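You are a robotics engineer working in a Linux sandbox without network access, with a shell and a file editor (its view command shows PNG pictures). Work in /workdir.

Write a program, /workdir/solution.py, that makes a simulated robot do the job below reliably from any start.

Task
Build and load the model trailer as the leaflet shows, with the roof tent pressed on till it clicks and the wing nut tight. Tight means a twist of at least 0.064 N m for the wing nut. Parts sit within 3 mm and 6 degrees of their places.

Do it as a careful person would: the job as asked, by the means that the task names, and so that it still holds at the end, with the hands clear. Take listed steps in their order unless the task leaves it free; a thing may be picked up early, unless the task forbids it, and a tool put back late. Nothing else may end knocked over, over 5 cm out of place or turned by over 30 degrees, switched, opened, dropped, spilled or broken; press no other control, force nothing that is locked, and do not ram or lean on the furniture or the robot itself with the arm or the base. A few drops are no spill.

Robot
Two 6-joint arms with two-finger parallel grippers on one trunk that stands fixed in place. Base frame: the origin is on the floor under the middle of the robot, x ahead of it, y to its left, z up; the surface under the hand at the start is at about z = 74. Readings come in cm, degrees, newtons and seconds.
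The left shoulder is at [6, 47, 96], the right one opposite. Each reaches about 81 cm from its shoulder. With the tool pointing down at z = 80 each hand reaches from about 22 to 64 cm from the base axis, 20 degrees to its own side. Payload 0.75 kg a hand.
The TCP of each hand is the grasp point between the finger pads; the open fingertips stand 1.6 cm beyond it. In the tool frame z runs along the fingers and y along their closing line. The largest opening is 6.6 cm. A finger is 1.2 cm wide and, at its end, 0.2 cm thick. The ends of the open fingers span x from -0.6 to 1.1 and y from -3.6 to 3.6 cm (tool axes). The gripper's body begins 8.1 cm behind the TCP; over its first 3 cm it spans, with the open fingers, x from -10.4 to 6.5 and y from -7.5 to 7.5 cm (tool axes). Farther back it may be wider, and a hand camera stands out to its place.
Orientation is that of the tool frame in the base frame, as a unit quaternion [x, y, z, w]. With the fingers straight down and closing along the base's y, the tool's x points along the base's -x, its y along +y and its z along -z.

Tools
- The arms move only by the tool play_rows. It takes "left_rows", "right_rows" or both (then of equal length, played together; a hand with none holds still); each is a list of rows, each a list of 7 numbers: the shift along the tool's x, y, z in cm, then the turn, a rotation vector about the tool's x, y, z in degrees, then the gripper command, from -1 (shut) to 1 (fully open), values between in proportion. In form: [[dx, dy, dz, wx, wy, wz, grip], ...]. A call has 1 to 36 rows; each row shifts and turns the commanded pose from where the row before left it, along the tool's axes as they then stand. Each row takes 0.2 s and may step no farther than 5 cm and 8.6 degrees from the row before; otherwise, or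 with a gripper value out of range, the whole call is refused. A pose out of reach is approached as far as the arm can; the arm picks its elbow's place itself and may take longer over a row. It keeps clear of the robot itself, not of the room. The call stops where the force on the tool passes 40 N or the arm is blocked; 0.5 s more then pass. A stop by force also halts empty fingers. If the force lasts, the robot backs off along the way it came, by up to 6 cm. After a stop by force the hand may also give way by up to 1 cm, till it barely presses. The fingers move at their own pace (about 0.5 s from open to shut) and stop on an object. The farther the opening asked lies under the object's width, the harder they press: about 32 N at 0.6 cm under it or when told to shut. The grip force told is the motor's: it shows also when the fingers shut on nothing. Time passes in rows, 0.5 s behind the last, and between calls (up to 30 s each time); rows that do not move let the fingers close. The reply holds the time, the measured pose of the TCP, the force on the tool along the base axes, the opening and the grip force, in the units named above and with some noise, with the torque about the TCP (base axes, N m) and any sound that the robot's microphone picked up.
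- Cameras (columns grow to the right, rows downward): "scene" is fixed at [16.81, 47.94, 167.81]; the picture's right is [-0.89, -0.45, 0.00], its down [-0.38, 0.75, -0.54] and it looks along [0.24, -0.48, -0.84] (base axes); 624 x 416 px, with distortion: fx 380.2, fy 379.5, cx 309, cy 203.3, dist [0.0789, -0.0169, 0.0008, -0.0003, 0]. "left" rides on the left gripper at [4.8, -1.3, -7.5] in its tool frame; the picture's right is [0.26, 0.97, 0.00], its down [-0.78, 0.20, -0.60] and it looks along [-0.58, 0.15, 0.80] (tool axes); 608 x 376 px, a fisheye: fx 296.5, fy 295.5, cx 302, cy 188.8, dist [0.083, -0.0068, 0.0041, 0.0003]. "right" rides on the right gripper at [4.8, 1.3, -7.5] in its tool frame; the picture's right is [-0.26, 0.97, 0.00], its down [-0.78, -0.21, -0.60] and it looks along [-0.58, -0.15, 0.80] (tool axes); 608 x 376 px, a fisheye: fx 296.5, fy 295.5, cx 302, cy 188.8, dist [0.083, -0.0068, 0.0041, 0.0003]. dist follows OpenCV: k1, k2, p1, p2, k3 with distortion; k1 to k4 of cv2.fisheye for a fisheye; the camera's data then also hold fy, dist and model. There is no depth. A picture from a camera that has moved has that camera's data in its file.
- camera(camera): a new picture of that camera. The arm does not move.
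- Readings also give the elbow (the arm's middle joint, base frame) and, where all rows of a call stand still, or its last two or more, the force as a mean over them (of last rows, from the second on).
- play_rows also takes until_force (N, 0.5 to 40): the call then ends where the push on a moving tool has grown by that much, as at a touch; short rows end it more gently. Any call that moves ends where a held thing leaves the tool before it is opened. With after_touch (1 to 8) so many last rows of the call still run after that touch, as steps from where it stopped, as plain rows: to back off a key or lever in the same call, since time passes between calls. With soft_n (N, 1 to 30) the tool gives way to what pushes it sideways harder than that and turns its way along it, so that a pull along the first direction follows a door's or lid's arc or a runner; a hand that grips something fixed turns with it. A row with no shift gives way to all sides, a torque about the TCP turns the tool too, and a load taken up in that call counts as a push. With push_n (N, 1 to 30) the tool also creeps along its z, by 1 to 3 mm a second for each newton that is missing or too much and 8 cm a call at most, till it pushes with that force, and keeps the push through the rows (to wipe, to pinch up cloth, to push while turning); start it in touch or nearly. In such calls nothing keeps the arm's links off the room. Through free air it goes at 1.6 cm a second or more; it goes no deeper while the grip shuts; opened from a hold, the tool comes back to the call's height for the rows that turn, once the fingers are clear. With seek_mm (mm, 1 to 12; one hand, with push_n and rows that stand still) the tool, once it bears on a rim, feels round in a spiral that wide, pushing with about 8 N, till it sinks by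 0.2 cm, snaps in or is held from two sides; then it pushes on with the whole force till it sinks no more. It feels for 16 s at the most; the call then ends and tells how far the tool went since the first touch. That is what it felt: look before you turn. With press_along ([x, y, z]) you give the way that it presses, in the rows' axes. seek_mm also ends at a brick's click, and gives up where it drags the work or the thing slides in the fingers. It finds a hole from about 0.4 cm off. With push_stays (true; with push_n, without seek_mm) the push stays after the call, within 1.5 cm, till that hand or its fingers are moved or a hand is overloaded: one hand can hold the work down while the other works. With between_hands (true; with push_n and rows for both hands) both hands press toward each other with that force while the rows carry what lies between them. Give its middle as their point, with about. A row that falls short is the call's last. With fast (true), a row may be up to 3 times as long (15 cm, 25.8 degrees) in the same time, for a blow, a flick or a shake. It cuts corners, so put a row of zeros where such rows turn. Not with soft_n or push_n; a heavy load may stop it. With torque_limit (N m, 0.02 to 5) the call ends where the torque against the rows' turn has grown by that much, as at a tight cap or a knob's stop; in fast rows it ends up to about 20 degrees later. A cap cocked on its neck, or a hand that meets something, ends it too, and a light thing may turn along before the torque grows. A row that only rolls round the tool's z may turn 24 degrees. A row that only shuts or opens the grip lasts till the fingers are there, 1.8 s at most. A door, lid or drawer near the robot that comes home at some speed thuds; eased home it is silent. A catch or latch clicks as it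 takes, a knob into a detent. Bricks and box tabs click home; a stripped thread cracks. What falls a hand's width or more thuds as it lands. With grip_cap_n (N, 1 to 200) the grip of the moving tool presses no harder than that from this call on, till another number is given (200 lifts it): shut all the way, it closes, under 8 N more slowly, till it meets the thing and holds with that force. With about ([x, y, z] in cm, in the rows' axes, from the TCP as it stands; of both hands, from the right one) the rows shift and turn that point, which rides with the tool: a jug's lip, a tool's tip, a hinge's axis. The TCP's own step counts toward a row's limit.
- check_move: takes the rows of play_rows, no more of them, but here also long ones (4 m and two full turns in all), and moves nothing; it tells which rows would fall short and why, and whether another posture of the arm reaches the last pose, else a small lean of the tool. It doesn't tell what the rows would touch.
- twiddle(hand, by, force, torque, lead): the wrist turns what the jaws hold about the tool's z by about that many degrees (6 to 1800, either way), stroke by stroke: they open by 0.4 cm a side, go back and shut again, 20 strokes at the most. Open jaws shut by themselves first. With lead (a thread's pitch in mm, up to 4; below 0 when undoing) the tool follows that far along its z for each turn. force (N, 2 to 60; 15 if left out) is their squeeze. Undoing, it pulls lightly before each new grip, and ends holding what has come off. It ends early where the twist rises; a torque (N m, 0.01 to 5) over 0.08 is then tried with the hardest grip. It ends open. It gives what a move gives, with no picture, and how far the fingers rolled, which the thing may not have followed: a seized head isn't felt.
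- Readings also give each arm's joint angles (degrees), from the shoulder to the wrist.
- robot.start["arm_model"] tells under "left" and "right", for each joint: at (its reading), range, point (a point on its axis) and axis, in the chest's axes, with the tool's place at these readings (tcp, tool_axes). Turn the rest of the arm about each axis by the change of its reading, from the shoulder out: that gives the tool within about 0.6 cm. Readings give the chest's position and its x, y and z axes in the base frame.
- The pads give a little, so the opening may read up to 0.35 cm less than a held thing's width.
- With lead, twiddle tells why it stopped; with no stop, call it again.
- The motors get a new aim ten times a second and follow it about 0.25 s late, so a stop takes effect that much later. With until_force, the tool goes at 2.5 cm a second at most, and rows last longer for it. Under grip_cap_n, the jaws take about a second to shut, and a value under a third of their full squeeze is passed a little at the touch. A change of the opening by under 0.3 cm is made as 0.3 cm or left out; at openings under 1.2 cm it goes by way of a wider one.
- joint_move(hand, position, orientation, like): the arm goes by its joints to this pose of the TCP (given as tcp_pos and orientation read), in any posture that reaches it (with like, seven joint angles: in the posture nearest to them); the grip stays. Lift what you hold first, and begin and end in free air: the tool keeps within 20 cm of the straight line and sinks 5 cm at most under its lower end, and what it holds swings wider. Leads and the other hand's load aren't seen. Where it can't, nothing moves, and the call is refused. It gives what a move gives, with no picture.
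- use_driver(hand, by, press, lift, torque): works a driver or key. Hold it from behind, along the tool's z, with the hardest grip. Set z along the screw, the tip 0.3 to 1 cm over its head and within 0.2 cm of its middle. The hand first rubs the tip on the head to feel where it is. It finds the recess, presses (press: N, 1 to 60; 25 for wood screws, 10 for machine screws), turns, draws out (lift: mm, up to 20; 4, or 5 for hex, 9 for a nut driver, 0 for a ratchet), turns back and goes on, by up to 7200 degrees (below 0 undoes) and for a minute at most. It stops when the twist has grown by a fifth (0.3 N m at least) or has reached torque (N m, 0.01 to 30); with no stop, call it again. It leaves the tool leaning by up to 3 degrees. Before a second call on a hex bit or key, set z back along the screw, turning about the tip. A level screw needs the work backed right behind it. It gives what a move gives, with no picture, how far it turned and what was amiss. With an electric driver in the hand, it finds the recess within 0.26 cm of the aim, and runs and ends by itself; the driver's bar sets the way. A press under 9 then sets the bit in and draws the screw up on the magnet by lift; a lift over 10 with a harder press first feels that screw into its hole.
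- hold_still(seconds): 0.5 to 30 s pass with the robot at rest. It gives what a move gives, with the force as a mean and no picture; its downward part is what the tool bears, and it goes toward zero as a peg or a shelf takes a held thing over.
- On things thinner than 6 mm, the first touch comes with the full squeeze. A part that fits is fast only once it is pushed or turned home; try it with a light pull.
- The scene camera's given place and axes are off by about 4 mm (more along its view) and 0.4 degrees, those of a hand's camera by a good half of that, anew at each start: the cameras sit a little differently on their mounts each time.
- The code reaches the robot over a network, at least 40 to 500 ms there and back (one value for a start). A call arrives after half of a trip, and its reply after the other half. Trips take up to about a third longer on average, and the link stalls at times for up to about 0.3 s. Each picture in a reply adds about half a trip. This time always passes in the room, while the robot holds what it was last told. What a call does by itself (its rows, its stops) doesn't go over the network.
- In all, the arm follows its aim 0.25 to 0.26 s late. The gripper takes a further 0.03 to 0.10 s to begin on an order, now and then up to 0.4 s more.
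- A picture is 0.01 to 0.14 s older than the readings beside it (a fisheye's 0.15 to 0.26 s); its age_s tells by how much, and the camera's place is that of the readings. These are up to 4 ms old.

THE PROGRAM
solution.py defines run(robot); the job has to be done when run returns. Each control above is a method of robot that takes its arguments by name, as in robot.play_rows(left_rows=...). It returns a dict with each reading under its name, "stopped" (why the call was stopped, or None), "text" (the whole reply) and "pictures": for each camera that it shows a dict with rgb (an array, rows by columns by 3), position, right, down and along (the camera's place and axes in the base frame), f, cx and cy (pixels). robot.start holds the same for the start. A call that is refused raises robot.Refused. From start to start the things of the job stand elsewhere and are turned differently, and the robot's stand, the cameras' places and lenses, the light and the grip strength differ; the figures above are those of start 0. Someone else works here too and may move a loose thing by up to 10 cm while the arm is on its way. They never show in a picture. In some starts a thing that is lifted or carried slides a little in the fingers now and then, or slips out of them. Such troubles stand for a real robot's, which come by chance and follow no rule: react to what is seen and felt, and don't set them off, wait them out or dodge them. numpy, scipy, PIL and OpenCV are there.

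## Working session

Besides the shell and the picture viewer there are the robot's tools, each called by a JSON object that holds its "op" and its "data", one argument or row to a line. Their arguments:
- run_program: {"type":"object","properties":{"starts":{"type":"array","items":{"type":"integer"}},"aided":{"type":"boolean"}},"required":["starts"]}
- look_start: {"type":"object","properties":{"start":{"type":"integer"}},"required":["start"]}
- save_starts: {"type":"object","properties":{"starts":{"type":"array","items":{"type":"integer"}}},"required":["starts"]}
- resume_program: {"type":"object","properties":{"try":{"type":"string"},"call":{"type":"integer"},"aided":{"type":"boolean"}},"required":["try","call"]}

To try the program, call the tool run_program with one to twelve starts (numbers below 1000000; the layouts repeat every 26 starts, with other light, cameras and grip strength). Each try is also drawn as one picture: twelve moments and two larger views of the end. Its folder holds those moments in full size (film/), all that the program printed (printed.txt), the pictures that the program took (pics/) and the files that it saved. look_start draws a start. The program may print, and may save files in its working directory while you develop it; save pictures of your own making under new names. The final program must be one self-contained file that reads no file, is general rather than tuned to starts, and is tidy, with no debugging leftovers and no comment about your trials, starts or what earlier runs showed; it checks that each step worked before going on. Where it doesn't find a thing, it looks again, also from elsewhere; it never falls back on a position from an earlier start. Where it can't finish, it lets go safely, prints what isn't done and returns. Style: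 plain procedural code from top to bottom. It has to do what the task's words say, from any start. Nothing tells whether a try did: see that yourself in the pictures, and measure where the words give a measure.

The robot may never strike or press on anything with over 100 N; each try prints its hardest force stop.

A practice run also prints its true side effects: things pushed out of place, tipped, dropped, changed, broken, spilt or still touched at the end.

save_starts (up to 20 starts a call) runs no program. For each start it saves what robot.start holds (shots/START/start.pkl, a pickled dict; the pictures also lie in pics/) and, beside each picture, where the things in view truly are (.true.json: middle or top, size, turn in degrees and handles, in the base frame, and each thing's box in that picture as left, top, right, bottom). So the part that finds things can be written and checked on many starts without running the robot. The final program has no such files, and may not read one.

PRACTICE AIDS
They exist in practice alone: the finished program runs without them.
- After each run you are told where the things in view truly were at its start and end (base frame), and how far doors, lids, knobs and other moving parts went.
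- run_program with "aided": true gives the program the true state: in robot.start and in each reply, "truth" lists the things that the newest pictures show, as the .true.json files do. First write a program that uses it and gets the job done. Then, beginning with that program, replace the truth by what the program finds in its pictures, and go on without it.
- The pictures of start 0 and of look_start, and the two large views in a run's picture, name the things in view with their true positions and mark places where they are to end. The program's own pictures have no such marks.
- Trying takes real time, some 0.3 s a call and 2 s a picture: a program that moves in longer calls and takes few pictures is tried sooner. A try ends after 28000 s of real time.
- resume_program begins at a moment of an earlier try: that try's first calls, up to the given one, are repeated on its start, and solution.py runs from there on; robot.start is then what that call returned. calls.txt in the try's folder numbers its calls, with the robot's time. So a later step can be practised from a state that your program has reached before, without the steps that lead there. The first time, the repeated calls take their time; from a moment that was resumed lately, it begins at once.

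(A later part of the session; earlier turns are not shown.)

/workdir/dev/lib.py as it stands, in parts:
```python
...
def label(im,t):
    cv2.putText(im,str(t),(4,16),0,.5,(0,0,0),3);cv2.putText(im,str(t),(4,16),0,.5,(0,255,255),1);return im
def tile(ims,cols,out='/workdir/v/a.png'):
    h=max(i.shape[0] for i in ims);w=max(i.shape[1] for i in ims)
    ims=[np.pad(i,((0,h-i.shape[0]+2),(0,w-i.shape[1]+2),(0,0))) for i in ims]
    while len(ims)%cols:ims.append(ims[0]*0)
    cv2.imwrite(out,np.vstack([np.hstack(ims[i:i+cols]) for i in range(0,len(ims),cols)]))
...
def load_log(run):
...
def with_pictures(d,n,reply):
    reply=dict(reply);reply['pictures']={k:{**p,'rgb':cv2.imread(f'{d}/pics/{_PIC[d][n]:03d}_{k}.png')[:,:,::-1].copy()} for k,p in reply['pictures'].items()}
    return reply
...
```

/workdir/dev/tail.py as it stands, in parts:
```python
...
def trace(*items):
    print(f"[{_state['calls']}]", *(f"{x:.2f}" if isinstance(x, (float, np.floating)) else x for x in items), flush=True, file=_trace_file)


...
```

```bash
cd /workdir; cat dev/lib.py dev/st.py dev/ov.py dev/ins2.py; cd dev; python3 ins2.py 023
```

```text
"""all source sections in one namespace, with the file names kept for tracebacks"""
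import glob as _g, os as _o
for _f in sorted(_g.glob('/workdir/src/*.py')):
    if _o.path.basename(_f) < _o.environ.get('UPTO','99'): exec(compile(open(_f).read(),_f,'exec'))
np.set_printoptions(suppress=True,linewidth=200,precision=2)
def draw(view,items,scale=2,g=.6,others=()):
    im=np.ascontiguousarray((255*(view['lens']['rgb']/255.)**g).astype(np.uint8)[:,:,::-1])
    im=cv2.resize(im,None,fx=scale,fy=scale,interpolation=cv2.INTER_CUBIC)
    for shape,pose,*rest in items:
        idx=visible_edges(view,shape,pose,others)
        if not len(idx): continue
        px,n,w,m=project_edges(view,shape,pose,idx);pl,cl=edge_peaks(view,px,n,6)
        hit=((np.abs(pl)<1)*np.minimum(1,3*cl)).max(1)
        for p,nn,h in zip(px,n,hit):
            t=np.array([nn[1],-nn[0]])*1.2;a=((p+.5)*scale-.5-t)*16;b=((p+.5)*scale-.5+t)*16
            cv2.line(im,tuple(a.astype(int)),tuple(b.astype(int)),rest[0] if rest else (0,255,0) if h>.5 else (255,0,255),1,cv2.LINE_AA,4)
    return im
def crop(im,view,shape,pose,n=380,scale=2,pad=12):
    px=to_pixels(view['lens'],carry(inverse(view['camera'])@pose,shape['points']))
    px=px[in_picture(view,px,0)]
    if not len(px): return np.zeros((n,n,3),np.uint8)
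    c=(px.min(0)+px.max(0))/2;h=(px.max(0)-px.min(0)).max()/2+pad;s=n/2/h/scale
    return cv2.warpAffine(im,np.array([[s,0,n/2-c[0]*scale*s],[0,s,n/2-c[1]*scale*s]]),(n,n),flags=cv2.INTER_AREA if s<1 else cv2.INTER_LINEAR)
def label(im,t):
    cv2.putText(im,str(t),(4,16),0,.5,(0,0,0),3);cv2.putText(im,str(t),(4,16),0,.5,(0,255,255),1);return im
def tile(ims,cols,out='/workdir/v/a.png'):
    h=max(i.shape[0] for i in ims);w=max(i.shape[1] for i in ims)
    ims=[np.pad(i,((0,h-i.shape[0]+2),(0,w-i.shape[1]+2),(0,0))) for i in ims]
    while len(ims)%cols:ims.append(ims[0]*0)
    cv2.imwrite(out,np.vstack([np.hstack(ims[i:i+cols]) for i in range(0,len(ims),cols)]))
import pickle, time, json
def trace(*items): print(*(f"{x:.2f}" if isinstance(x,(float,np.floating)) else x for x in items))
def checkpoint(*a): pass
def shown(*a): pass
_PIC={}
def load_log(run):
    out=[];d=(_g.glob(f'/workdir/runs/{run}') or _g.glob(f'/workdir/runs/{run}*'))[0]
    with open(d+'/log.pkl','rb') as f:
        while True:
            try: out.append(pickle.load(f))
            except EOFError: break
    numbers=sorted({int(_o.path.basename(p).split('_')[0]) for p in _g.glob(d+'/pics/*.png')})
    calls=[i for i,e in enumerate(out) if e[2]['pictures']]
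    _PIC[d]=dict(zip(calls[::-1],numbers[::-1])) if len(calls)!=len(numbers) else dict(zip(calls,numbers))
    return d,out
def with_pictures(d,n,reply):
    reply=dict(reply);reply['pictures']={k:{**p,'rgb':cv2.imread(f'{d}/pics/{_PIC[d][n]:03d}_{k}.png')[:,:,::-1].copy()} for k,p in reply['pictures'].items()}
    return reply
class Replay:
    """feeds the replies of a logged try back to the code"""
    class Refused(Exception): pass
    class Done(Exception): pass
    def __init__(s,run,n=0):
        s.d,s.log=load_log(run);s.n=n;s.start=with_pictures(s.d,0,s.log[0][2])
    def __getattr__(s,name):
        def call(**k):
            s.n+=1
            if s.n>=len(s.log) or s.log[s.n][0]!=name: raise s.Done(s.n)
            return with_pictures(s.d,s.n,s.log[s.n][2])
        return call
def survey_of(run):
    """job and views of a logged survey"""
    d,L=load_log(run);ck=sorted(_g.glob(d+'/ck_*.pkl'),key=lambda f:int(f.split('_')[-1][:-4]))[0]
    old=pickle.load(open(ck,'rb'));n=int(ck.split('_')[-1][:-4])
    job=new_job(Replay(run));job['arms']=old['arms'];job['board']['pose']=old['board']['pose'];job['trailer']['pose']=old['trailer']['pose']
    views=[];last=None
    for i,(name,k,r) in enumerate(L[:n+1]):
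        if name=='camera':
            h=k['camera'];p=with_pictures(d,i,r)['pictures'][h]
            views.append(aim_view(job,{**make_view(p,None),'by':h,'read':read_joints(last,h),'width':last[h+'_gripper_width']}))
        else: last=r
    return job,views
KIND={'model water tank':'tank','model cool box':'cooler','model tool chest':'chest','model gas bottle':'bottle','model fuel can':'can','model mudguard':'mudguard','long side panel':'side','short end panel':'end','rack hoop':'hoop','roof rack':'rack','trailer spare wheel':'wheel'}
def truth_of(start):
    T={}
    for c in ['scene','left','right']:
        for t in json.load(open(f'/workdir/shots/{start%26}/pics/000_{c}.true.json'))['things']: T[(t['name'],tuple(t['centre']))]={**t,'kind':KIND[t['name']]}
    return list(T.values())
def truth_pose(t,shape):
    low,high=np.vstack(shape['solids']).min(0),np.vstack(shape['solids']).max(0)
    swap=(t['size'][0]>t['size'][1])!=(high[0]-low[0]>high[1]-low[1])
    return flat(*t['centre'],t['yaw']+90*swap)@frame(-(low+high)/2)
STARTS11=[1,6,8,10,11,14,15,16,17,21,23,25]
def scatter(x,y,c,xl=None,yl=None,title='',size=(300,260)):
    x,y=np.array(x,float),np.array(y,float);xl=xl or (x.min(),x.max()+1e-6);yl=yl or tuple(np.percentile(y,(0.5,99.5))+np.array((-.05,.05)))
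    im=np.full((size[1],size[0],3),255,np.uint8);X=lambda v:int((v-xl[0])/(xl[1]-xl[0])*(size[0]-1));Y=lambda v:int((yl[1]-v)/(yl[1]-yl[0])*(size[1]-1))
    st=min([s for s in (.05,.1,.2,.5,1,2,5,10,20,50) if (yl[1]-yl[0])/s<9] or [100])
    for v in np.arange(np.ceil(yl[0]/st)*st,yl[1],st):
        cv2.line(im,(0,Y(v)),(size[0],Y(v)),(220,220,220));cv2.putText(im,f'{v:.2f}',(0,Y(v)),0,.33,(0,0,0))
    for a,b,k in zip(x,y,np.broadcast_to(c,x.shape)): cv2.circle(im,(X(a),Y(b)),1,(0,0,255) if k>0 else (255,0,0) if k<0 else (0,150,0),-1)
    cv2.putText(im,f'{title} [{xl[0]:.1f},{xl[1]:.1f}]',(50,12),0,.4,(0,0,0));return im
from lib import *
def job_at(run,call=10**9):
    """job at the last checkpoint <= call, with later sightings"""
    d,L=load_log(run)
    n=max(k for k in (int(p.split('_')[-1][:-4]) for p in _g.glob(d+'/ck_*.pkl')) if k<=call)
    kept=pickle.load(open(f'{d}/ck_{n}.pkl','rb'))
    global measure_mount
    import lib
    old=lib.measure_mount;lib.measure_mount=lambda *a:None
    class R: start=L[0][2]
    job=lib.new_job(R);lib.measure_mount=old
    poses=kept.pop('poses');job.update(kept)
    for p in job['lenses'].values(): p['rgb']=np.zeros((376,608,3),np.uint8)
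    for a in job['arms'].values(): a.setdefault('posts',[])
    for t in job['things']: t['pose'],t['seat']=poses[t['name']]
    if call>n and _o.path.exists(d+'/fits.pkl'):
        with open(d+'/fits.pkl','rb') as f:
            while True:
                try: fit=pickle.load(f)
                except EOFError: break
                if n<fit['call']<=call:
                    for t in job['things']: t['pose'],t['seat']=fit['things'][t['name']]
    return job
import glob as _g, os as _o
def thing(job,name): return next(t for t in job['things'] if t['name']==name)
def top(job,out='/workdir/v/a.png',extra=()):
    h=height_map(job)[0];im=cv2.applyColorMap(np.clip((h-73.5)*22,0,255).astype(np.uint8),cv2.COLORMAP_TURBO)
    for pts,c in extra:
        for p in pts: cv2.circle(im,tuple(np.round((p[1::-1]-MAP_CORNER[::-1])/CELL).astype(int)),1,c,-1)
    im=im[50:750,150:1350][::-1,::-1].copy()
    if out: cv2.imwrite(out,im)
    return im
from st import *
import sys,lib
def fits_of(run):
    d,L=load_log(run);out=[]
    with open(d+'/fits.pkl','rb') as f:
        while True:
            try: out.append(pickle.load(f))
            except EOFError: break
    return d,L,out
def view_of(job,d,L,fit):
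    p=with_pictures(d,fit['call'],L[fit['call']][2])['pictures'][fit['by']]
    v=make_view(p,fit['camera']);v['tool']=fit['tool'];v['by']=fit['by'];v['width']=fit['width']
    v['hand']=[(job['gripper']['fingers'][s],fit['tool']@frame((0,s*fit['width']/2,0)),0.1) for s in SIDES]
    return v
if __name__=='__main__':
    run=sys.argv[1];d,L,F=fits_of(run);job=job_at(run,40);ims=[];sc=int(sys.argv[3]) if len(sys.argv)>3 else 3
    box=eval(sys.argv[4]) if len(sys.argv)>4 else (0,0,608,376)
    for c in eval(sys.argv[2]):
        fs=[f for f in F if f['call']==c];v=view_of(job,d,L,fs[0]);items=[]
        for t in job['things']: t['pose'],t['seat']=fs[-1]['things'][t['name']]
        for f in fs:
            if f['label']=='trailer': items.append((loaded_trailer(job),f['pose']))
            else: items.append((thing(job,f['label'].split(' ',1)[1])['shape'],f['pose'],(0,255,255)))
        im=draw(v,items,sc,others=[(i[0],i[1],-0.02) for i in items])
        ims.append(label(im[box[1]*sc:box[3]*sc,box[0]*sc:box[2]*sc].copy(),c))
    tile(ims,int(sys.argv[5]) if len(sys.argv)>5 else 1)
import glob,sys
rows={}
for f in sorted(glob.glob(f'/workdir/runs/{sys.argv[1]}*/trace.txt')):
    s=f.split('start')[1].split('/')[0];step=-1
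    for l in open(f):
        if 'CHECKPOINT' in l: step=int(l.split()[2])
        r=rows.setdefault(step,{}).setdefault(s,'')
        for k,c in ((' MOVE ',None),('MISSED','x'),('POST','w'),('LOST','L!'),('INSERT FAILED','F!'),('NO GRASP','G!'),('UNSEEN CLOSE','U!'),('ELSEWHERE','E'),('SEARCH','S'),('NO PLAN','P!'),('REFOUND','T!'),('seated?','?'),('DRAW','d'),('NOTE play','n')):
            if k in l and 'snap' not in l: r+=c or (l.split()[4][0].upper() if 'True' in l else l.split()[4][0])
        rows[step][s]=r
S=sorted(rows[0]);print('   ',*(f'{s:9s}' for s in S))
for k,v in sorted(rows.items()):
    if 0<=k<18: print(f'{k:3d}',*(f'{v.get(s,"-"):9s}' for s in S))
    104       105       106       107       108       109       110       111       112       113       114       115      
  0 ddlR?     ddlRxw?   ddlR?     ddlR?     ddlRxw?   ddlR?     ddlRxwx?  lR?       ddlR?     ddlR?     ddlR?     lR?      
  1 lR?       L?        L?        Lxw?      LSL?      ddlRxwx?  ddlR?     ddlR?     Lxw?      Lxw?      L?        lR?      
  2 L?        LG!L?     L?        lR?       Lxw?      lR?       lRxwxx?   lSlR?     L?        Lxw?      L?        lR?      
  3 lR?       lR?       lR?       lRxw?     lR?       lR?       lRxw?     lR?       L?        lR?       Lxw?      lR?      
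  4 lR?       lG!lR?    lR?       lR?       lRxw?     lRxw?     lR??      lR?       lR?       lR?       lR?       lR?      
  5 L?        lL?       L?        L?        L?        L?        L?        lR?       L?        L?        L?        lR?      
  6 Lxwxxxw?  L?        L?        L?        Lxw?      L?        lLxwxxxwx? Lxwx?     L?        L?        lL?       L?       
  7 L?        L?        L?        Lxw?      Lxwxxxw?  Lxwx?     Lxwxxn?   R?        L?        L?        L?        lLxw?    
  8 Rw?       Rwx?      Rw?       Rwx?      Rw?       Rwxxxwx?  Rw?       Rw?       Rw?       Rw?       Rw?       Rw?      
  9 Rwx?      Rw?       Rw?       Rwx?      Rwxx?     Rw?       Rw?       Rwx?      Rw?       Rw?       Rw?       Rwx?     
 10 Rw?       Rw?       Rwx?      Rw?       Rwx?      dnddRw?   ddddRw?   Rwxxwx?   Rwxxxw?   Rwx?      Rw?       Rwxx?    
 11 Rw?       Rw?       Rw?       Rwx?      Rwx?      Rw?       Rw?       Rw?       Rwxxxw?   Rw?       Rwxx?     Rwxx?    
 12 Rw?       Rw?       Rwxx?     Rw?       Rw?       Rwxxxw??  Rwxxxwx?  Rwx?      Rwxx?     Rwx?      Rw?       Rwxxxwxx??
 13 Rwx??     Rwx?      Rwx??     Rwx??     Rw?       RwxxL!RSP! RU!RnL!RSSSSSSP! Rw?       Rw?       Rwxx?     Rw??      Rwxxxwx? 
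 14 RnL!RSSSSSRw? Rw?       Rwx?      Rw?       Rw?       -         -         Rw?       Rwx?      Rw?       Rw?       Rw?      
 15 lR?       lRxw?     lR?       lR?       lRxw?     -         -         lR?       lRxwx?    lRxwx?    lRxw?     RxwRSSSSSSSSSSSSS
 16 Rxw?      Rxw?      R?        R?        R?        -         -         R?        R?        R?        R?        -        
 17 lRn?      lRn?      lRn?      lRn?      lRxwn?    -         -         lRRF!RF!RSSSSSSP! lRn?      lRn?      lRn?      -        
```

```bash
cd /workdir; ls runs | wc -l; for f in runs/0{15,16,17,18,19,20,21,22,23}*/trace.txt; do [ -f $f ] || continue; echo "$f last=$(grep CHECKPOINT $f | tail -1 | awk '{print $3}') $(grep -E 'LOST|ELSEWHERE' $f | cut -c1-70 | tr '\n' ';')"; done 2>/dev/null | sed 's/runs\///; s/\/trace.txt//' | cut -c1-230
```

```text
90
015_start18 last= 
015_start2 last= 
016_start18 last= 
016_start2 last= 
017_start7 last= 
018_start7 last= 
019_start0 last=0 
019_start13 last=0 
019_start15 last=0 
019_start18 last=0 
019_start19 last=0 
019_start24 last=0 
019_start3 last=0 
019_start4 last=0 
019_start6 last=0 
019_start9 last=0 
020_start27 last=13 [780]    LOST hoop 1 0.01 0.79 [ 46.72 -18.05  88.51];
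020_start31 last=0 
020_start32 last=0 
020_start33 last=18 
020_start36 last=10 
020_start40 last=4 
020_start42 last=0 
020_start43 last=1 
020_start46 last=1 
020_start47 last=13 [774]    LOST hoop 1 0.28 0.78 [ 47.36 -18.72  89.4 ];
020_start49 last=3 
020_start52 last=18 
021_start0 last= 
021_start17 last= 
022_start27 last= 
022_start36 last= 
023_start104 last=18 [655]    LOST rack 1 0.00 0.43 [ 50.54 -36.78  89.44];
023_start105 last=18 
023_start106 last=18 
023_start107 last=18 
023_start108 last=18 
023_start109 last=13 [1022]    LOST hoop 2 0.22 0.78 [ 55.86 -18.37  89.07];
023_start110 last=13 [963]    LOST hoop 2 0.00 0.80 [ 55.96 -22.06  94.89];
023_start111 last=17 
023_start112 last=18 
023_start113 last=18 
023_start114 last=18 
023_start115 last=15 
```

```bash
cd /workdir; for s in 104 105 106 107 108 111 112 113 114; do echo == $s; awk '/CHECKPOINT 15 /,/CHECKPOINT 16/' runs/023_start$s/trace.txt | grep -E "lowered|in\?" | tail -8 | cut -c1-110; done | head -90
```

```text
== 104
[792]   lowered 2.83 [-0.07  0.03  2.84 -0.02 -0.17  0.02] [0.8, 2.1, 4.7]
[793]   lowered 2.34 [-0.08  0.04  2.37 -0.03 -0.1   0.08] [0.6, 0.6, 2.3]
[794]   lowered 1.84 [-0.05  0.09  1.81 -0.03 -0.03  0.27] [2.0, 1.3, 3.7]
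[795]   lowered 1.34 [-0.07  0.09  1.24  0.21 -0.22  0.16] [-2.2, -0.7, 1.0]
[796]   lowered 0.84 [-0.07  0.06  0.75 -0.08  0.17  0.14] [-5.0, -4.6, 1.1]
[797]   lowered 0.35 [-0.08  0.01  0.13 -0.02 -0.07  0.22] [-2.9, -2.4, 1.5]
[798]   lowered -0.15 [-0.05  0.14  0.06 -0.06 -0.32  0.21] [-2.2, -1.5, 6.7]
[799]   in? 0.11 0.02 [-0.06  0.08  0.01 -0.13 -0.19  0.18]
== 105
[788]   lowered 2.83 [ 0.06 -0.    2.95 -0.02 -0.02 -0.03] [1.2, 1.0, 2.5]
[789]   lowered 2.34 [ 0.08  0.03  2.61 -0.   -0.1   0.06] [2.1, 1.7, 3.3]
[790]   lowered 1.84 [-0.04  0.05  2.07  0.01  0.09  0.06] [1.3, 2.6, 1.6]
[791]   lowered 1.34 [ 0.08  0.04  1.57  0.01 -0.13  0.07] [1.5, 1.2, 3.0]
[792]   lowered 0.84 [ 0.01  0.04  0.96  0.02 -0.07 -0.01] [1.3, 1.5, 2.7]
[793]   lowered 0.35 [ 0.06  0.01  0.51 -0.07 -0.23  0.02] [1.9, 1.7, 4.5]
[794]   lowered -0.15 [ 0.05  0.    0.1  -0.06 -0.44 -0.08] [3.2, 3.2, 8.3]
[796]   in? 0.12 0.14 [ 0.11  0.05  0.09 -0.26 -1.17 -0.08]
== 106
[719]   lowered 2.83 [ 0.14  0.02  2.85  0.12 -0.05  0.2 ] [9.3, 8.8, 1.5]
[720]   lowered 2.34 [ 0.16 -0.02  2.74 -0.15 -0.25  0.05] [7.4, 9.2, 4.9]
[721]   lowered 1.84 [ 0.13  0.08  2.06 -0.07 -0.15 -0.04] [8.4, 8.0, 1.7]
[722]   lowered 1.34 [ 0.14  0.02  1.69 -0.32 -0.21  0.11] [1.1, 1.6, 8.3]
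[723]   lowered 0.84 [ 0.22  0.03  0.98 -0.06 -0.01  0.31] [-0.2, 0.5, 2.8]
[724]   lowered 0.35 [ 0.16  0.04  0.48 -0.01  0.06  0.26] [3.9, 2.1, 4.2]
[725]   lowered -0.15 [ 0.13  0.02 -0.07 -0.06 -0.13  0.12] [2.5, 3.1, 2.5]
[726]   in? 0.19 -0.00 [ 0.18  0.01 -0.07 -0.51 -1.33  0.09]
== 107
[853]   lowered 2.83 [ 0.07 -0.08  2.82 -0.14 -0.08 -0.  ] [0.5, 1.0, 1.3]
[854]   lowered 2.34 [ 0.18 -0.05  2.48 -0.11 -0.28  0.  ] [1.7, 0.9, 1.6]
[855]   lowered 1.84 [ 0.17 -0.03  1.59 -0.08 -0.34  0.04] [4.4, 4.6, 2.0]
[856]   lowered 1.34 [ 0.2  -0.01  1.42 -0.11 -0.44  0.07] [0.9, 0.5, 0.4]
[857]   lowered 0.84 [ 0.21  0.02  0.94 -0.1  -0.39 -0.27] [1.5, 1.2, 2.0]
[858]   lowered 0.35 [ 0.19 -0.    0.55 -0.08 -0.3  -0.25] [1.3, 1.7, 2.0]
[859]   lowered -0.15 [ 0.06 -0.06 -0.2  -0.02 -0.26 -0.1 ] [0.0, -0.3, 0.3]
[860]   in? 0.06 -0.18 [ 0.06 -0.01 -0.22 -0.7  -0.65 -0.09]
== 108
[963]   lowered 2.83 [ 0.04  0.04  3.08 -0.07 -0.22 -0.15] [1.9, 1.5, 2.9]
[964]   lowered 2.34 [ 0.06 -0.02  2.6  -0.16 -0.28 -0.05] [0.6, 1.5, 3.0]
[965]   lowered 1.84 [ 0.04  0.04  2.13 -0.05 -0.24 -0.05] [0.7, 2.3, 3.2]
[966]   lowered 1.34 [ 0.07 -0.05  1.59 -0.09 -0.27 -0.07] [0.8, 1.1, 3.0]
[967]   lowered 0.84 [ 0.07 -0.08  0.95 -0.23 -0.28 -0.07] [2.6, 1.0, 2.3]
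[968]   lowered 0.35 [ 0.06 -0.11  0.51 -0.29 -0.34 -0.2 ] [2.1, 1.2, 2.5]
[969]   lowered -0.15 [ 0.11 -0.13  0.11 -0.28 -0.26 -0.05] [1.5, 1.9, 5.2]
[971]   in? 0.04 0.16 [ 0.02 -0.02  0.09 -1.43 -0.14 -0.25]
== 111
[824]   lowered 2.83 [-0.03  0.02  3.01 -0.07  0.06 -0.01] [2.2, 0.0, 1.2]
[825]   lowered 2.34 [-0.04  0.01  2.27 -0.05  0.07 -0.02] [1.1, 0.4, 2.9]
[826]   lowered 1.84 [-0.03 -0.    1.77 -0.04  0.06 -0.07] [0.6, 1.2, 2.2]
[827]   lowered 1.34 [-0.07 -0.    1.26 -0.06  0.15  0.21] [0.7, 0.9, 2.0]
[828]   lowered 0.84 [-0.02  0.    0.74 -0.08  0.21  0.25] [2.1, 0.7, 2.5]
[829]   lowered 0.35 [-0.1   0.09  0.27  0.25  0.13  0.28] [2.3, 1.8, 1.4]
[830]   lowered -0.15 [-0.12  0.05  0.05  0.17  0.11  0.35] [-0.3, -0.2, 6.6]
[831]   in? 0.10 0.11 [-0.07  0.02  0.09 -0.57  0.13  0.44]
== 112
[792]   lowered 2.83 [ 0.13  0.02  2.95 -0.02 -0.54 -0.02] [6.3, 5.8, 0.1]
[793]   lowered 2.34 [ 0.18 -0.01  2.92 -0.19 -0.84  0.12] [3.9, 4.2, 11.7]
[795]   in? 0.15 3.00 [ 0.14  0.01  2.95 -0.51 -0.84  0.14]
[806]   lowered 2.83 [-0.04 -0.08  2.94 -0.19 -0.06 -0.17] [1.2, 0.7, 2.5]
[807]   lowered 2.34 [ 0.04  0.12  2.46 -0.04 -0.27  0.06] [0.4, 0.6, 3.0]
[808]   lowered 1.84 [ 0.01  0.05  1.91  0.05 -0.15  0.18] [1.3, 1.2, 2.5]
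[809]   lowered 1.34 [ 0.14  0.03  1.83 -0.15 -0.76 -0.03] [2.8, 3.5, 12.4]
[811]   in? 0.04 1.92 [-0.04 -0.    1.86 -0.28 -1.26 -0.1 ]
== 113
[815]   lowered 2.83 [ 0.06 -0.02  2.78  0.04 -0.16 -0.01] [-6.1, -5.5, -1.8]
[816]   lowered 2.34 [ 0.03 -0.    2.36  0.05 -0.07  0.02] [2.1, 3.1, 1.8]
[817]   lowered 1.84 [ 0.06 -0.02  2.07  0.06 -0.24  0.03] [2.2, 2.4, 1.8]
[818]   lowered 1.34 [ 0.    0.03  1.18  0.11 -0.36  0.29] [2.4, 2.9, 1.4]
[819]   lowered 0.84 [ 0.08  0.02  1.07  0.12 -0.46  0.32] [-1.2, -1.7, 1.3]
[820]   lowered 0.35 [ 0.01  0.03  0.37  0.13 -0.34 -0.  ] [0.4, 1.0, 2.9]
[821]   lowered -0.15 [ 0.06  0.02  0.01  0.13 -0.58  0.16] [-2.3, -1.6, 3.4]
[823]   in? 0.14 0.17 [ 0.09  0.1   0.06  2.04 -1.27  0.17]
== 114
[735]   lowered 2.83 [ 0.08  0.05  2.98  0.15 -0.3   0.13] [2.4, 2.5, 3.5]
[736]   lowered 2.34 [-0.02  0.01  2.45  0.05 -0.23  0.09] [1.9, 1.9, 1.3]
[737]   lowered 1.84 [-0.01  0.    2.13  0.14 -0.38  0.2 ] [1.3, 0.5, 2.8]
[738]   lowered 1.34 [-0.03  0.05  1.65  0.46 -0.18  0.13] [1.5, 0.4, 2.1]
[739]   lowered 0.84 [-0.01  0.03  1.03  0.53 -0.35  0.07] [2.0, 0.0, 1.6]
[740]   lowered 0.35 [-0.    0.04  0.74  0.41 -0.17  0.06] [-4.7, -3.0, 0.2]
[741]   lowered -0.15 [-0.06  0.02  0.18  0.42 -0.23 -0.04] [1.0, 0.5, 2.0]
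[743]   in? 0.05 0.25 [ 0.    0.05  0.19  0.54 -1.27  0.06]
```

```bash
cd /workdir; awk '/CHECKPOINT 13 /,/LOST/' runs/023_start109/trace.txt | cut -c1-150 | head -48; echo; awk '/CHECKPOINT 13 /,/NO PLAN/' runs/023_start110/trace.txt | grep -v "   try" | cut -c1-190; ls runs/023_start110
```

```text
[906] CHECKPOINT 13 time 1602.10 real 2636.01
[906] MOVE hoop 2 right True 0.10 0.86 lean 5.07 5.00 [0.31 0.   7.89] [ 55.28 -18.87  81.08] 1602.10
[908]    sight hoop 2 0.69 81.89 [ 0.45  0.06 -0.45  0.75 -1.86 -0.49]
[911]    sight hoop 2 0.61 104.32 [ 0.07 -0.06  0.04 -0.73 -0.8   0.52]
[915]    in [-0.14 -0.05 -0.03  0.03 -0.26  0.21]
[916]    shut 0.78 0.86 32.40
[919]    load hoop 2 0.74 53.88 [ 0.05 -0.06  0.01 -1.86 -0.41  0.07]
[919]    trailer 0.74 640.57 [-0.08  0.05  0.17 -0.28  0.12  0.08]
[919]     carrier 0.55 47.60 [-0.01  0.03  0.02 -0.1   0.03 -0.01]
[921]   POST 29 5.62 0.0 [ 0.84 -0.48 -0.26] 13.84
[923]    load hoop 2 0.71 56.71 [ 0.03 -0.01  0.11 -1.42  0.59  0.28]
[923]    trailer 0.76 618.82 [ 0.06 -0.01 -0.07  0.26 -0.19  0.22]
[923]     carrier 0.70 54.33 [ 0.   -0.02 -0.01  0.01 -0.02  0.  ]
[924]    trailer 0.69 484.60 [-0.08  0.15 -0.21  0.12  0.25 -0.26]
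[924]     carrier 0.60 26.19 [ 0.   -0.06 -0.    0.01  0.    0.03]
[924]    across 0.68 136.89 [-0.37 -0.44 -0.06 -3.48  2.28  0.26]
[924]   over 3.89 [-0.61 -0.27  3.81 -2.5   3.4  -0.12]
[938]   ready 4 0.02 [ 0.01 -0.    3.7   0.05  0.02 -0.16]
[939]   lowered 3.45 [-0.   -0.01  3.4   0.02  0.04 -0.03] [13.1, 7.1, 1.4]
[940]   lowered 3.17 [-0.06 -0.05  3.11  0.01  0.06 -0.01] [12.8, 8.0, 0.6]
[941]    load hoop 2 0.70 57.76 [-0.1   0.01 -0.04 -2.59 -1.63  0.85]
[941]    trailer 0.74 561.02 [-0.03  0.01 -0.    0.09  0.14  0.04]
[941]     carrier 0.66 48.91 [ 0.02  0.12 -0.   -0.14 -0.03 -0.13]
[942]    trailer 0.68 477.11 [-0.02 -0.03 -0.18  0.11  0.03 -0.16]
[942]     carrier 0.54 25.43 [-0.   -0.07 -0.    0.02  0.    0.04]
[942]    across 0.70 133.42 [-0.08 -0.32 -0.08 -3.3   0.95  0.68]
[942]   over 3.17 [ 0.16 -0.17  3.05 -0.56 -0.74  0.23]
[956]   ready 4 0.14 [ 0.1   0.08  3.33  0.25 -0.18  0.01]
[957]   lowered 2.53 [ 0.08  0.01  2.35 -0.08 -0.39  0.25] [7.1, 4.2, 3.4]
[958]   lowered 2.04 [ 0.01 -0.01  2.33 -0.15 -0.25  0.35] [2.0, 1.0, 2.2]
[959]   lowered 1.55 [ 0.07  0.31  1.91  0.25 -0.66  0.57] [4.1, 4.1, 10.7]
[962]    load hoop 2 0.71 60.62 [-0.05 -0.17 -0.1  -0.16 -1.87 -0.43]
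[962]    trailer 0.62 455.33 [ 0.01 -0.11  0.04  0.29 -0.78 -0.42]
[962]     carrier 0.58 43.96 [ 0.04  0.1   0.03 -0.04 -0.01 -0.09]
[963]    trailer 0.55 404.34 [ 0.02 -0.05 -0.22 -0.27  1.15  0.65]
[963]     carrier 0.56 29.31 [-0.01 -0.05  0.    0.    0.01  0.  ]
[963]    across 0.70 130.54 [-0.24 -0.04 -0.11  0.22  0.87 -0.17]
[963]   over 1.55 [ 0.06  0.14  1.88  0.34 -0.62  1.09]
[977]   ready 4 0.12 [ 0.13 -0.04  1.75 -0.04 -0.24  0.02]
[978]   lowered 0.88 [ 0.28  0.11  1.7   0.46 -1.08  0.09] [2.1, 3.7, 21.4]
[979]    load hoop 2 0.67 62.27 [-0.1   0.02 -0.06  0.89  0.86  0.12]
[979]    trailer 0.66 470.02 [ 0.02 -0.16 -0.09 -0.18  0.28  0.26]
[979]     carrier 0.55 39.81 [-0.01  0.09  0.03 -0.1   0.05  0.01]
[980]    trailer 0.56 415.63 [ 0.02  0.01 -0.21  0.2   0.05  0.36]
[980]     carrier 0.47 26.60 [-0.   -0.06 -0.    0.01 -0.    0.01]
[980]    across 0.72 129.03 [-0.02  0.11  0.1   0.63  0.26  0.27]
[980]   in? 0.29 1.92 [ 0.19  0.2   1.89  0.51 -0.26 -0.11]
[980]   MISSED hoop 2 False

[943] CHECKPOINT 13 time 1722.00 real 2836.65
[943] MOVE hoop 2 right True 0.05 0.86 lean 5.21 5.00 [0.31 0.   7.89] [ 54.98 -19.6   80.74] 1722.00
[945]    sight hoop 2 0.77 78.69 [ 0.03 -0.39 -0.22 -3.31 -0.12 -0.58]
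[948]    sight hoop 2 0.46 71.97 [ 0.16 -0.23  0.03 -1.2  -0.54  0.3 ]
[948]    UNSEEN CLOSE hoop 2
[952]    sight hoop 2 0.75 75.44 [ 0.15 -0.45 -0.02 -3.11 -1.85  0.25]
[952] MOVE hoop 2 right True 0.06 0.86 lean 7.26 5.00 [-0.31  0.    7.89] [ 54.98 -19.6   80.74] 1736.80
[954]    sight hoop 2 0.83 87.88 [-0.13  0.45  0.16  3.6   1.62  0.44]
[957]    sight hoop 2 0.74 118.36 [-0.02  0.25  0.08  1.42  0.4  -0.2 ]
[960]    in [ 0.08  0.03  0.01 -0.04  0.12 -0.07]
[961]    shut 0.80 0.86 33.20
[963] NOTE play_rows ['stopped in row 17 (right hand): the held thing left the tool; the commanded pose is now the measured one']
[963]    LOST hoop 2 0.00 0.80 [ 55.96 -22.06  94.89]
[968]    trailer 0.68 193.03 [-0.13  0.04 -0.17  0.26  0.3  -0.09]
[968]     carrier 0.63 25.92 [ 0.01  0.1   0.01  0.    0.06 -0.1 ]
[968]    sight hoop 2 0.42 31.10 [-0.03  0.05 -0.01 -0.15  0.02 -1.03]
[970]    trailer 0.68 374.09 [-0.11 -0.13  0.16 -0.49 -0.09  0.1 ]
[970]     carrier 0.64 68.72 [ 0.02  0.03  0.01 -0.11 -0.    0.1 ]
[970]    sight hoop 2 0.30 65.13 [-0.11 -0.05  0.04 -1.8   1.21 -0.16]
[972]    trailer 0.65 527.56 [-0.11 -0.1   0.09  0.66  0.36 -0.04]
[972]     carrier 0.65 134.67 [-0.02  0.03 -0.01 -0.07  0.04 -0.03]
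[972]    sight hoop 2 0.29 50.95 [-0.06 -0.53  0.01 -3.45  0.24  0.07]
[974]    trailer 0.70 624.73 [ 0.2  -0.07 -0.08 -0.36 -0.36  0.  ]
[974]     carrier 0.76 86.54 [ 0.02 -0.   -0.01 -0.08 -0.01  0.04]
[974]    sight hoop 2 0.17 38.42 [ 0.17  0.46  0.14  0.87 -0.9   0.91]
[974] MOVE hoop 2 right True 0.05 0.86 lean 4.71 5.00 [-0.31  0.    7.89] [ 54.86 -19.73  80.74] 1785.70
[976]    sight hoop 2 0.45 50.24 [-0.23  0.94  0.05  2.18 -1.22 -7.94]
[982] SEARCH hoop 2 [ 54.89 -19.69  74.5 ] 0.47 [ 52.9  -21.39  76.19  92.33  12.95  14.07]
[989] SEARCH hoop 2 [45.95 30.1  74.5 ] 0.40 False
[995] SEARCH hoop 2 [67.95 30.05 74.5 ] 0.40 False
[1002] SEARCH hoop 2 [47.9   6.09 74.5 ] 0.40 False
[1009] SEARCH hoop 2 [ 47.85 -15.91  74.5 ] 0.40 False
[1015] SEARCH hoop 2 [ 49.8  -39.91  74.5 ] 0.52 [ 52.8  -21.07  75.79  90.49  14.36  12.55]
[1015] NO PLAN hoop 2
calls.txt
ck_144.pkl
ck_209.pkl
ck_296.pkl
ck_36.pkl
ck_362.pkl
ck_409.pkl
ck_440.pkl
ck_571.pkl
ck_644.pkl
ck_677.pkl
ck_711.pkl
ck_796.pkl
ck_835.pkl
ck_943.pkl
film
film.png
fits.pkl
log.pkl
pics
printed.txt
solution.py
trace.txt
```

```bash
cd /workdir/dev; cat > pv.py <<'E'
"""pv.py RUN "[calls]" cols [scale]: the plain pictures of calls"""
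from lib import *
import sys
d,L=load_log(sys.argv[1]);ims=[];sc=float(sys.argv[4]) if len(sys.argv)>4 else 1
for c in eval(sys.argv[2]):
    for k,p in with_pictures(d,c,L[c][2])['pictures'].items():
        im=np.ascontiguousarray((255*(p['rgb']/255.)**.7).astype(np.uint8)[:,:,::-1])
        ims.append(label(cv2.resize(im,None,fx=sc,fy=sc,interpolation=cv2.INTER_CUBIC),f'{c} {k}'))
tile(ims,int(sys.argv[3]))
E
python3 - <<'E'
from lib import *
d,L=load_log('023_start110')
print([i for i in range(940,1020) if L[i][0]=='camera'])
E
python3 pv.py 023_start110 "[945,948,978,980,982,1015]" 2 1.2
```

```text
Traceback (most recent call last):
  File "<stdin>", line 3, in <module>
IndexError: list index out of range
```

View /workdir/v/a.png

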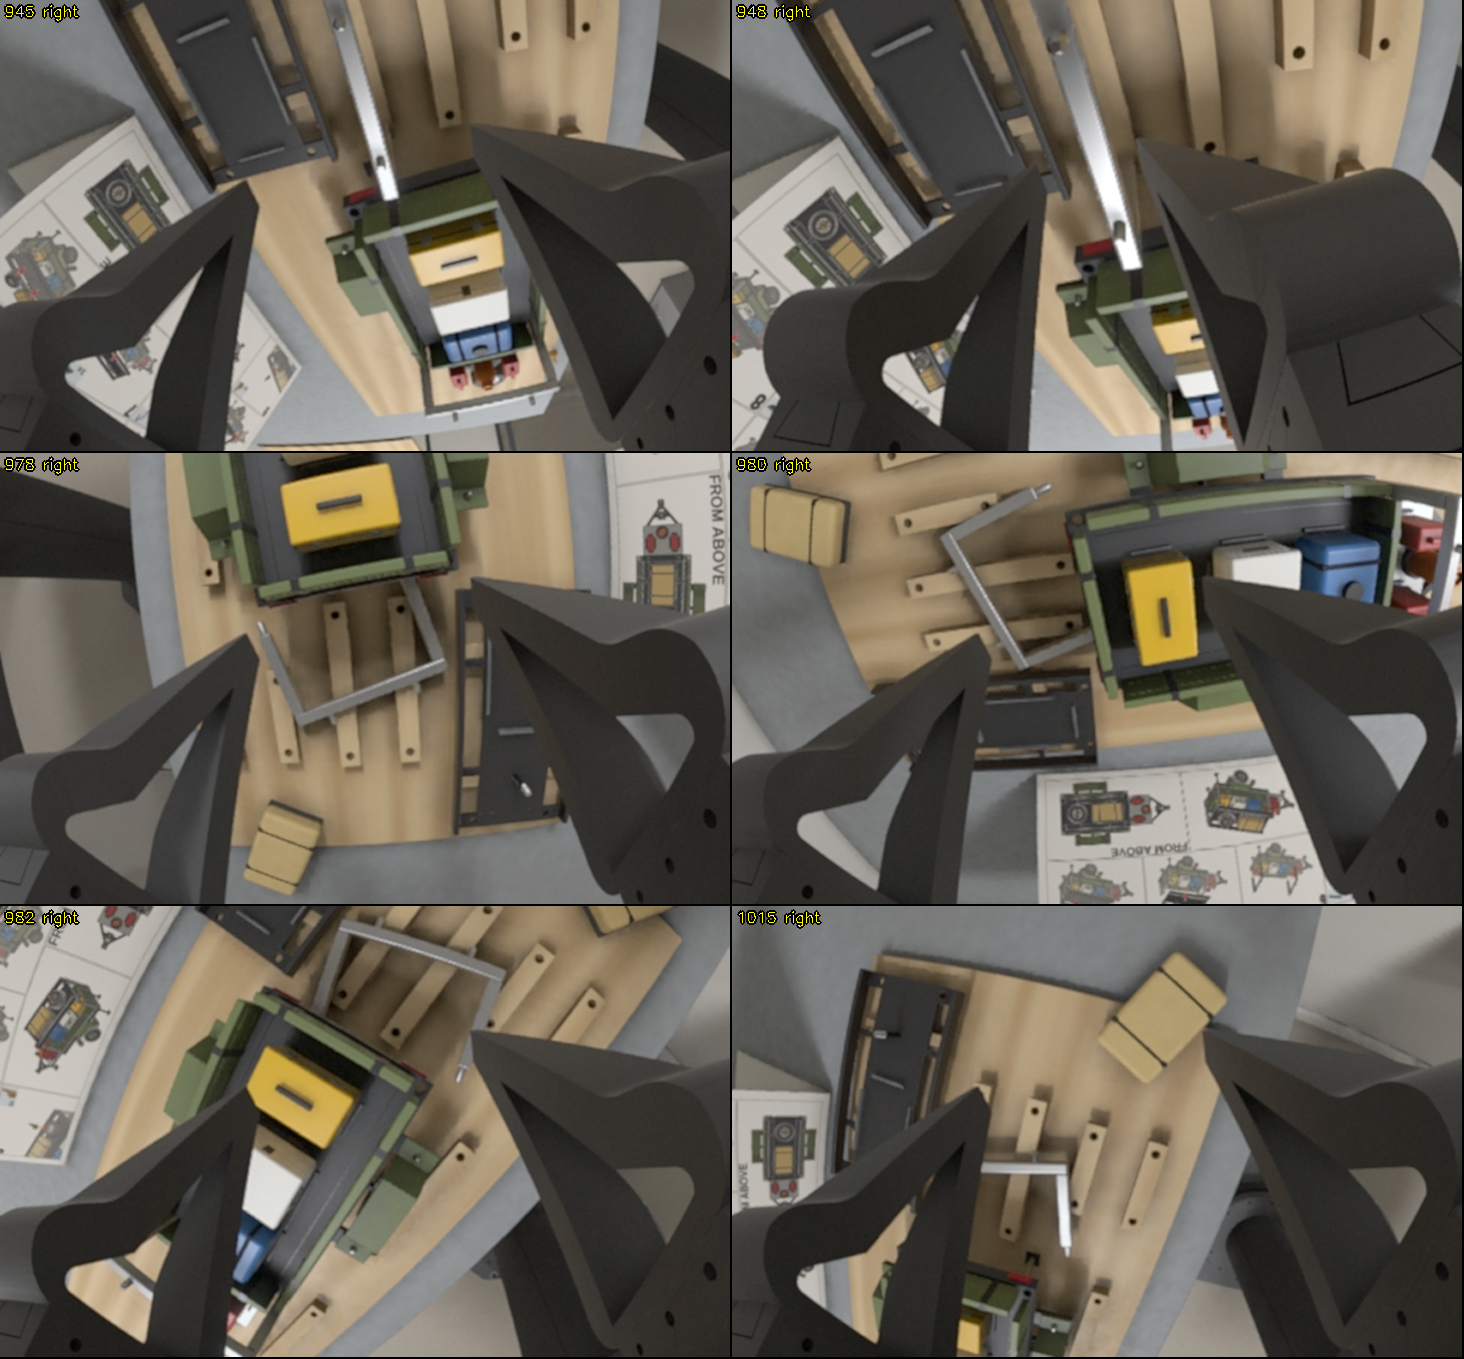

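```bash
cd /workdir; python3 - <<'E'
import glob,re,numpy as np
np.set_printoptions(suppress=True,precision=2,linewidth=200)
D={}
for f in glob.glob('runs/02[03]_*/trace.txt'):
    for l in open(f):
        if ' holder ' in l:
            p=l.split();D.setdefault(p[2]+p[3],[]).append([float(p[4])]+[float(x) for x in l.split('[')[2].split(']')[0].split()])
for k,v in D.items():
    v=np.array(v);print(k,len(v),np.median(v,0),v.std(0))
E
cp -r src dev/src_v3
```

```text
side1 24 [ 0.86  0.01  0.03 -0.01  0.01  0.    0.11] [0.06 0.02 0.03 0.01 0.12 0.04 0.07]
side2 24 [ 0.83  0.02  0.04  0.01  0.11 -0.03 -0.06] [0.03 0.02 0.02 0.01 0.15 0.07 0.06]
end1 24 [ 0.75  0.04  0.01  0.01 -0.34 -0.01 -0.08] [0.03 0.03 0.03 0.01 0.1  0.03 0.09]
end2 24 [ 0.78  0.04 -0.01  0.    0.08  0.03 -0.25] [0.03 0.03 0.03 0.01 0.12 0.03 0.08]
hoop1 24 [ 0.71  0.03 -0.03  0.01 -0.05 -0.04  0.01] [0.05 0.02 0.03 0.02 0.17 0.13 0.12]
hoop2 24 [ 0.7   0.01 -0.01 -0.01 -0.08 -0.07 -0.01] [0.03 0.03 0.03 0.02 0.18 0.1  0.16]
rack1 24 [ 0.73  0.04 -0.03 -0.01  0.19  0.02  0.04] [0.04 0.02 0.02 0.02 0.12 0.1  0.08]
```

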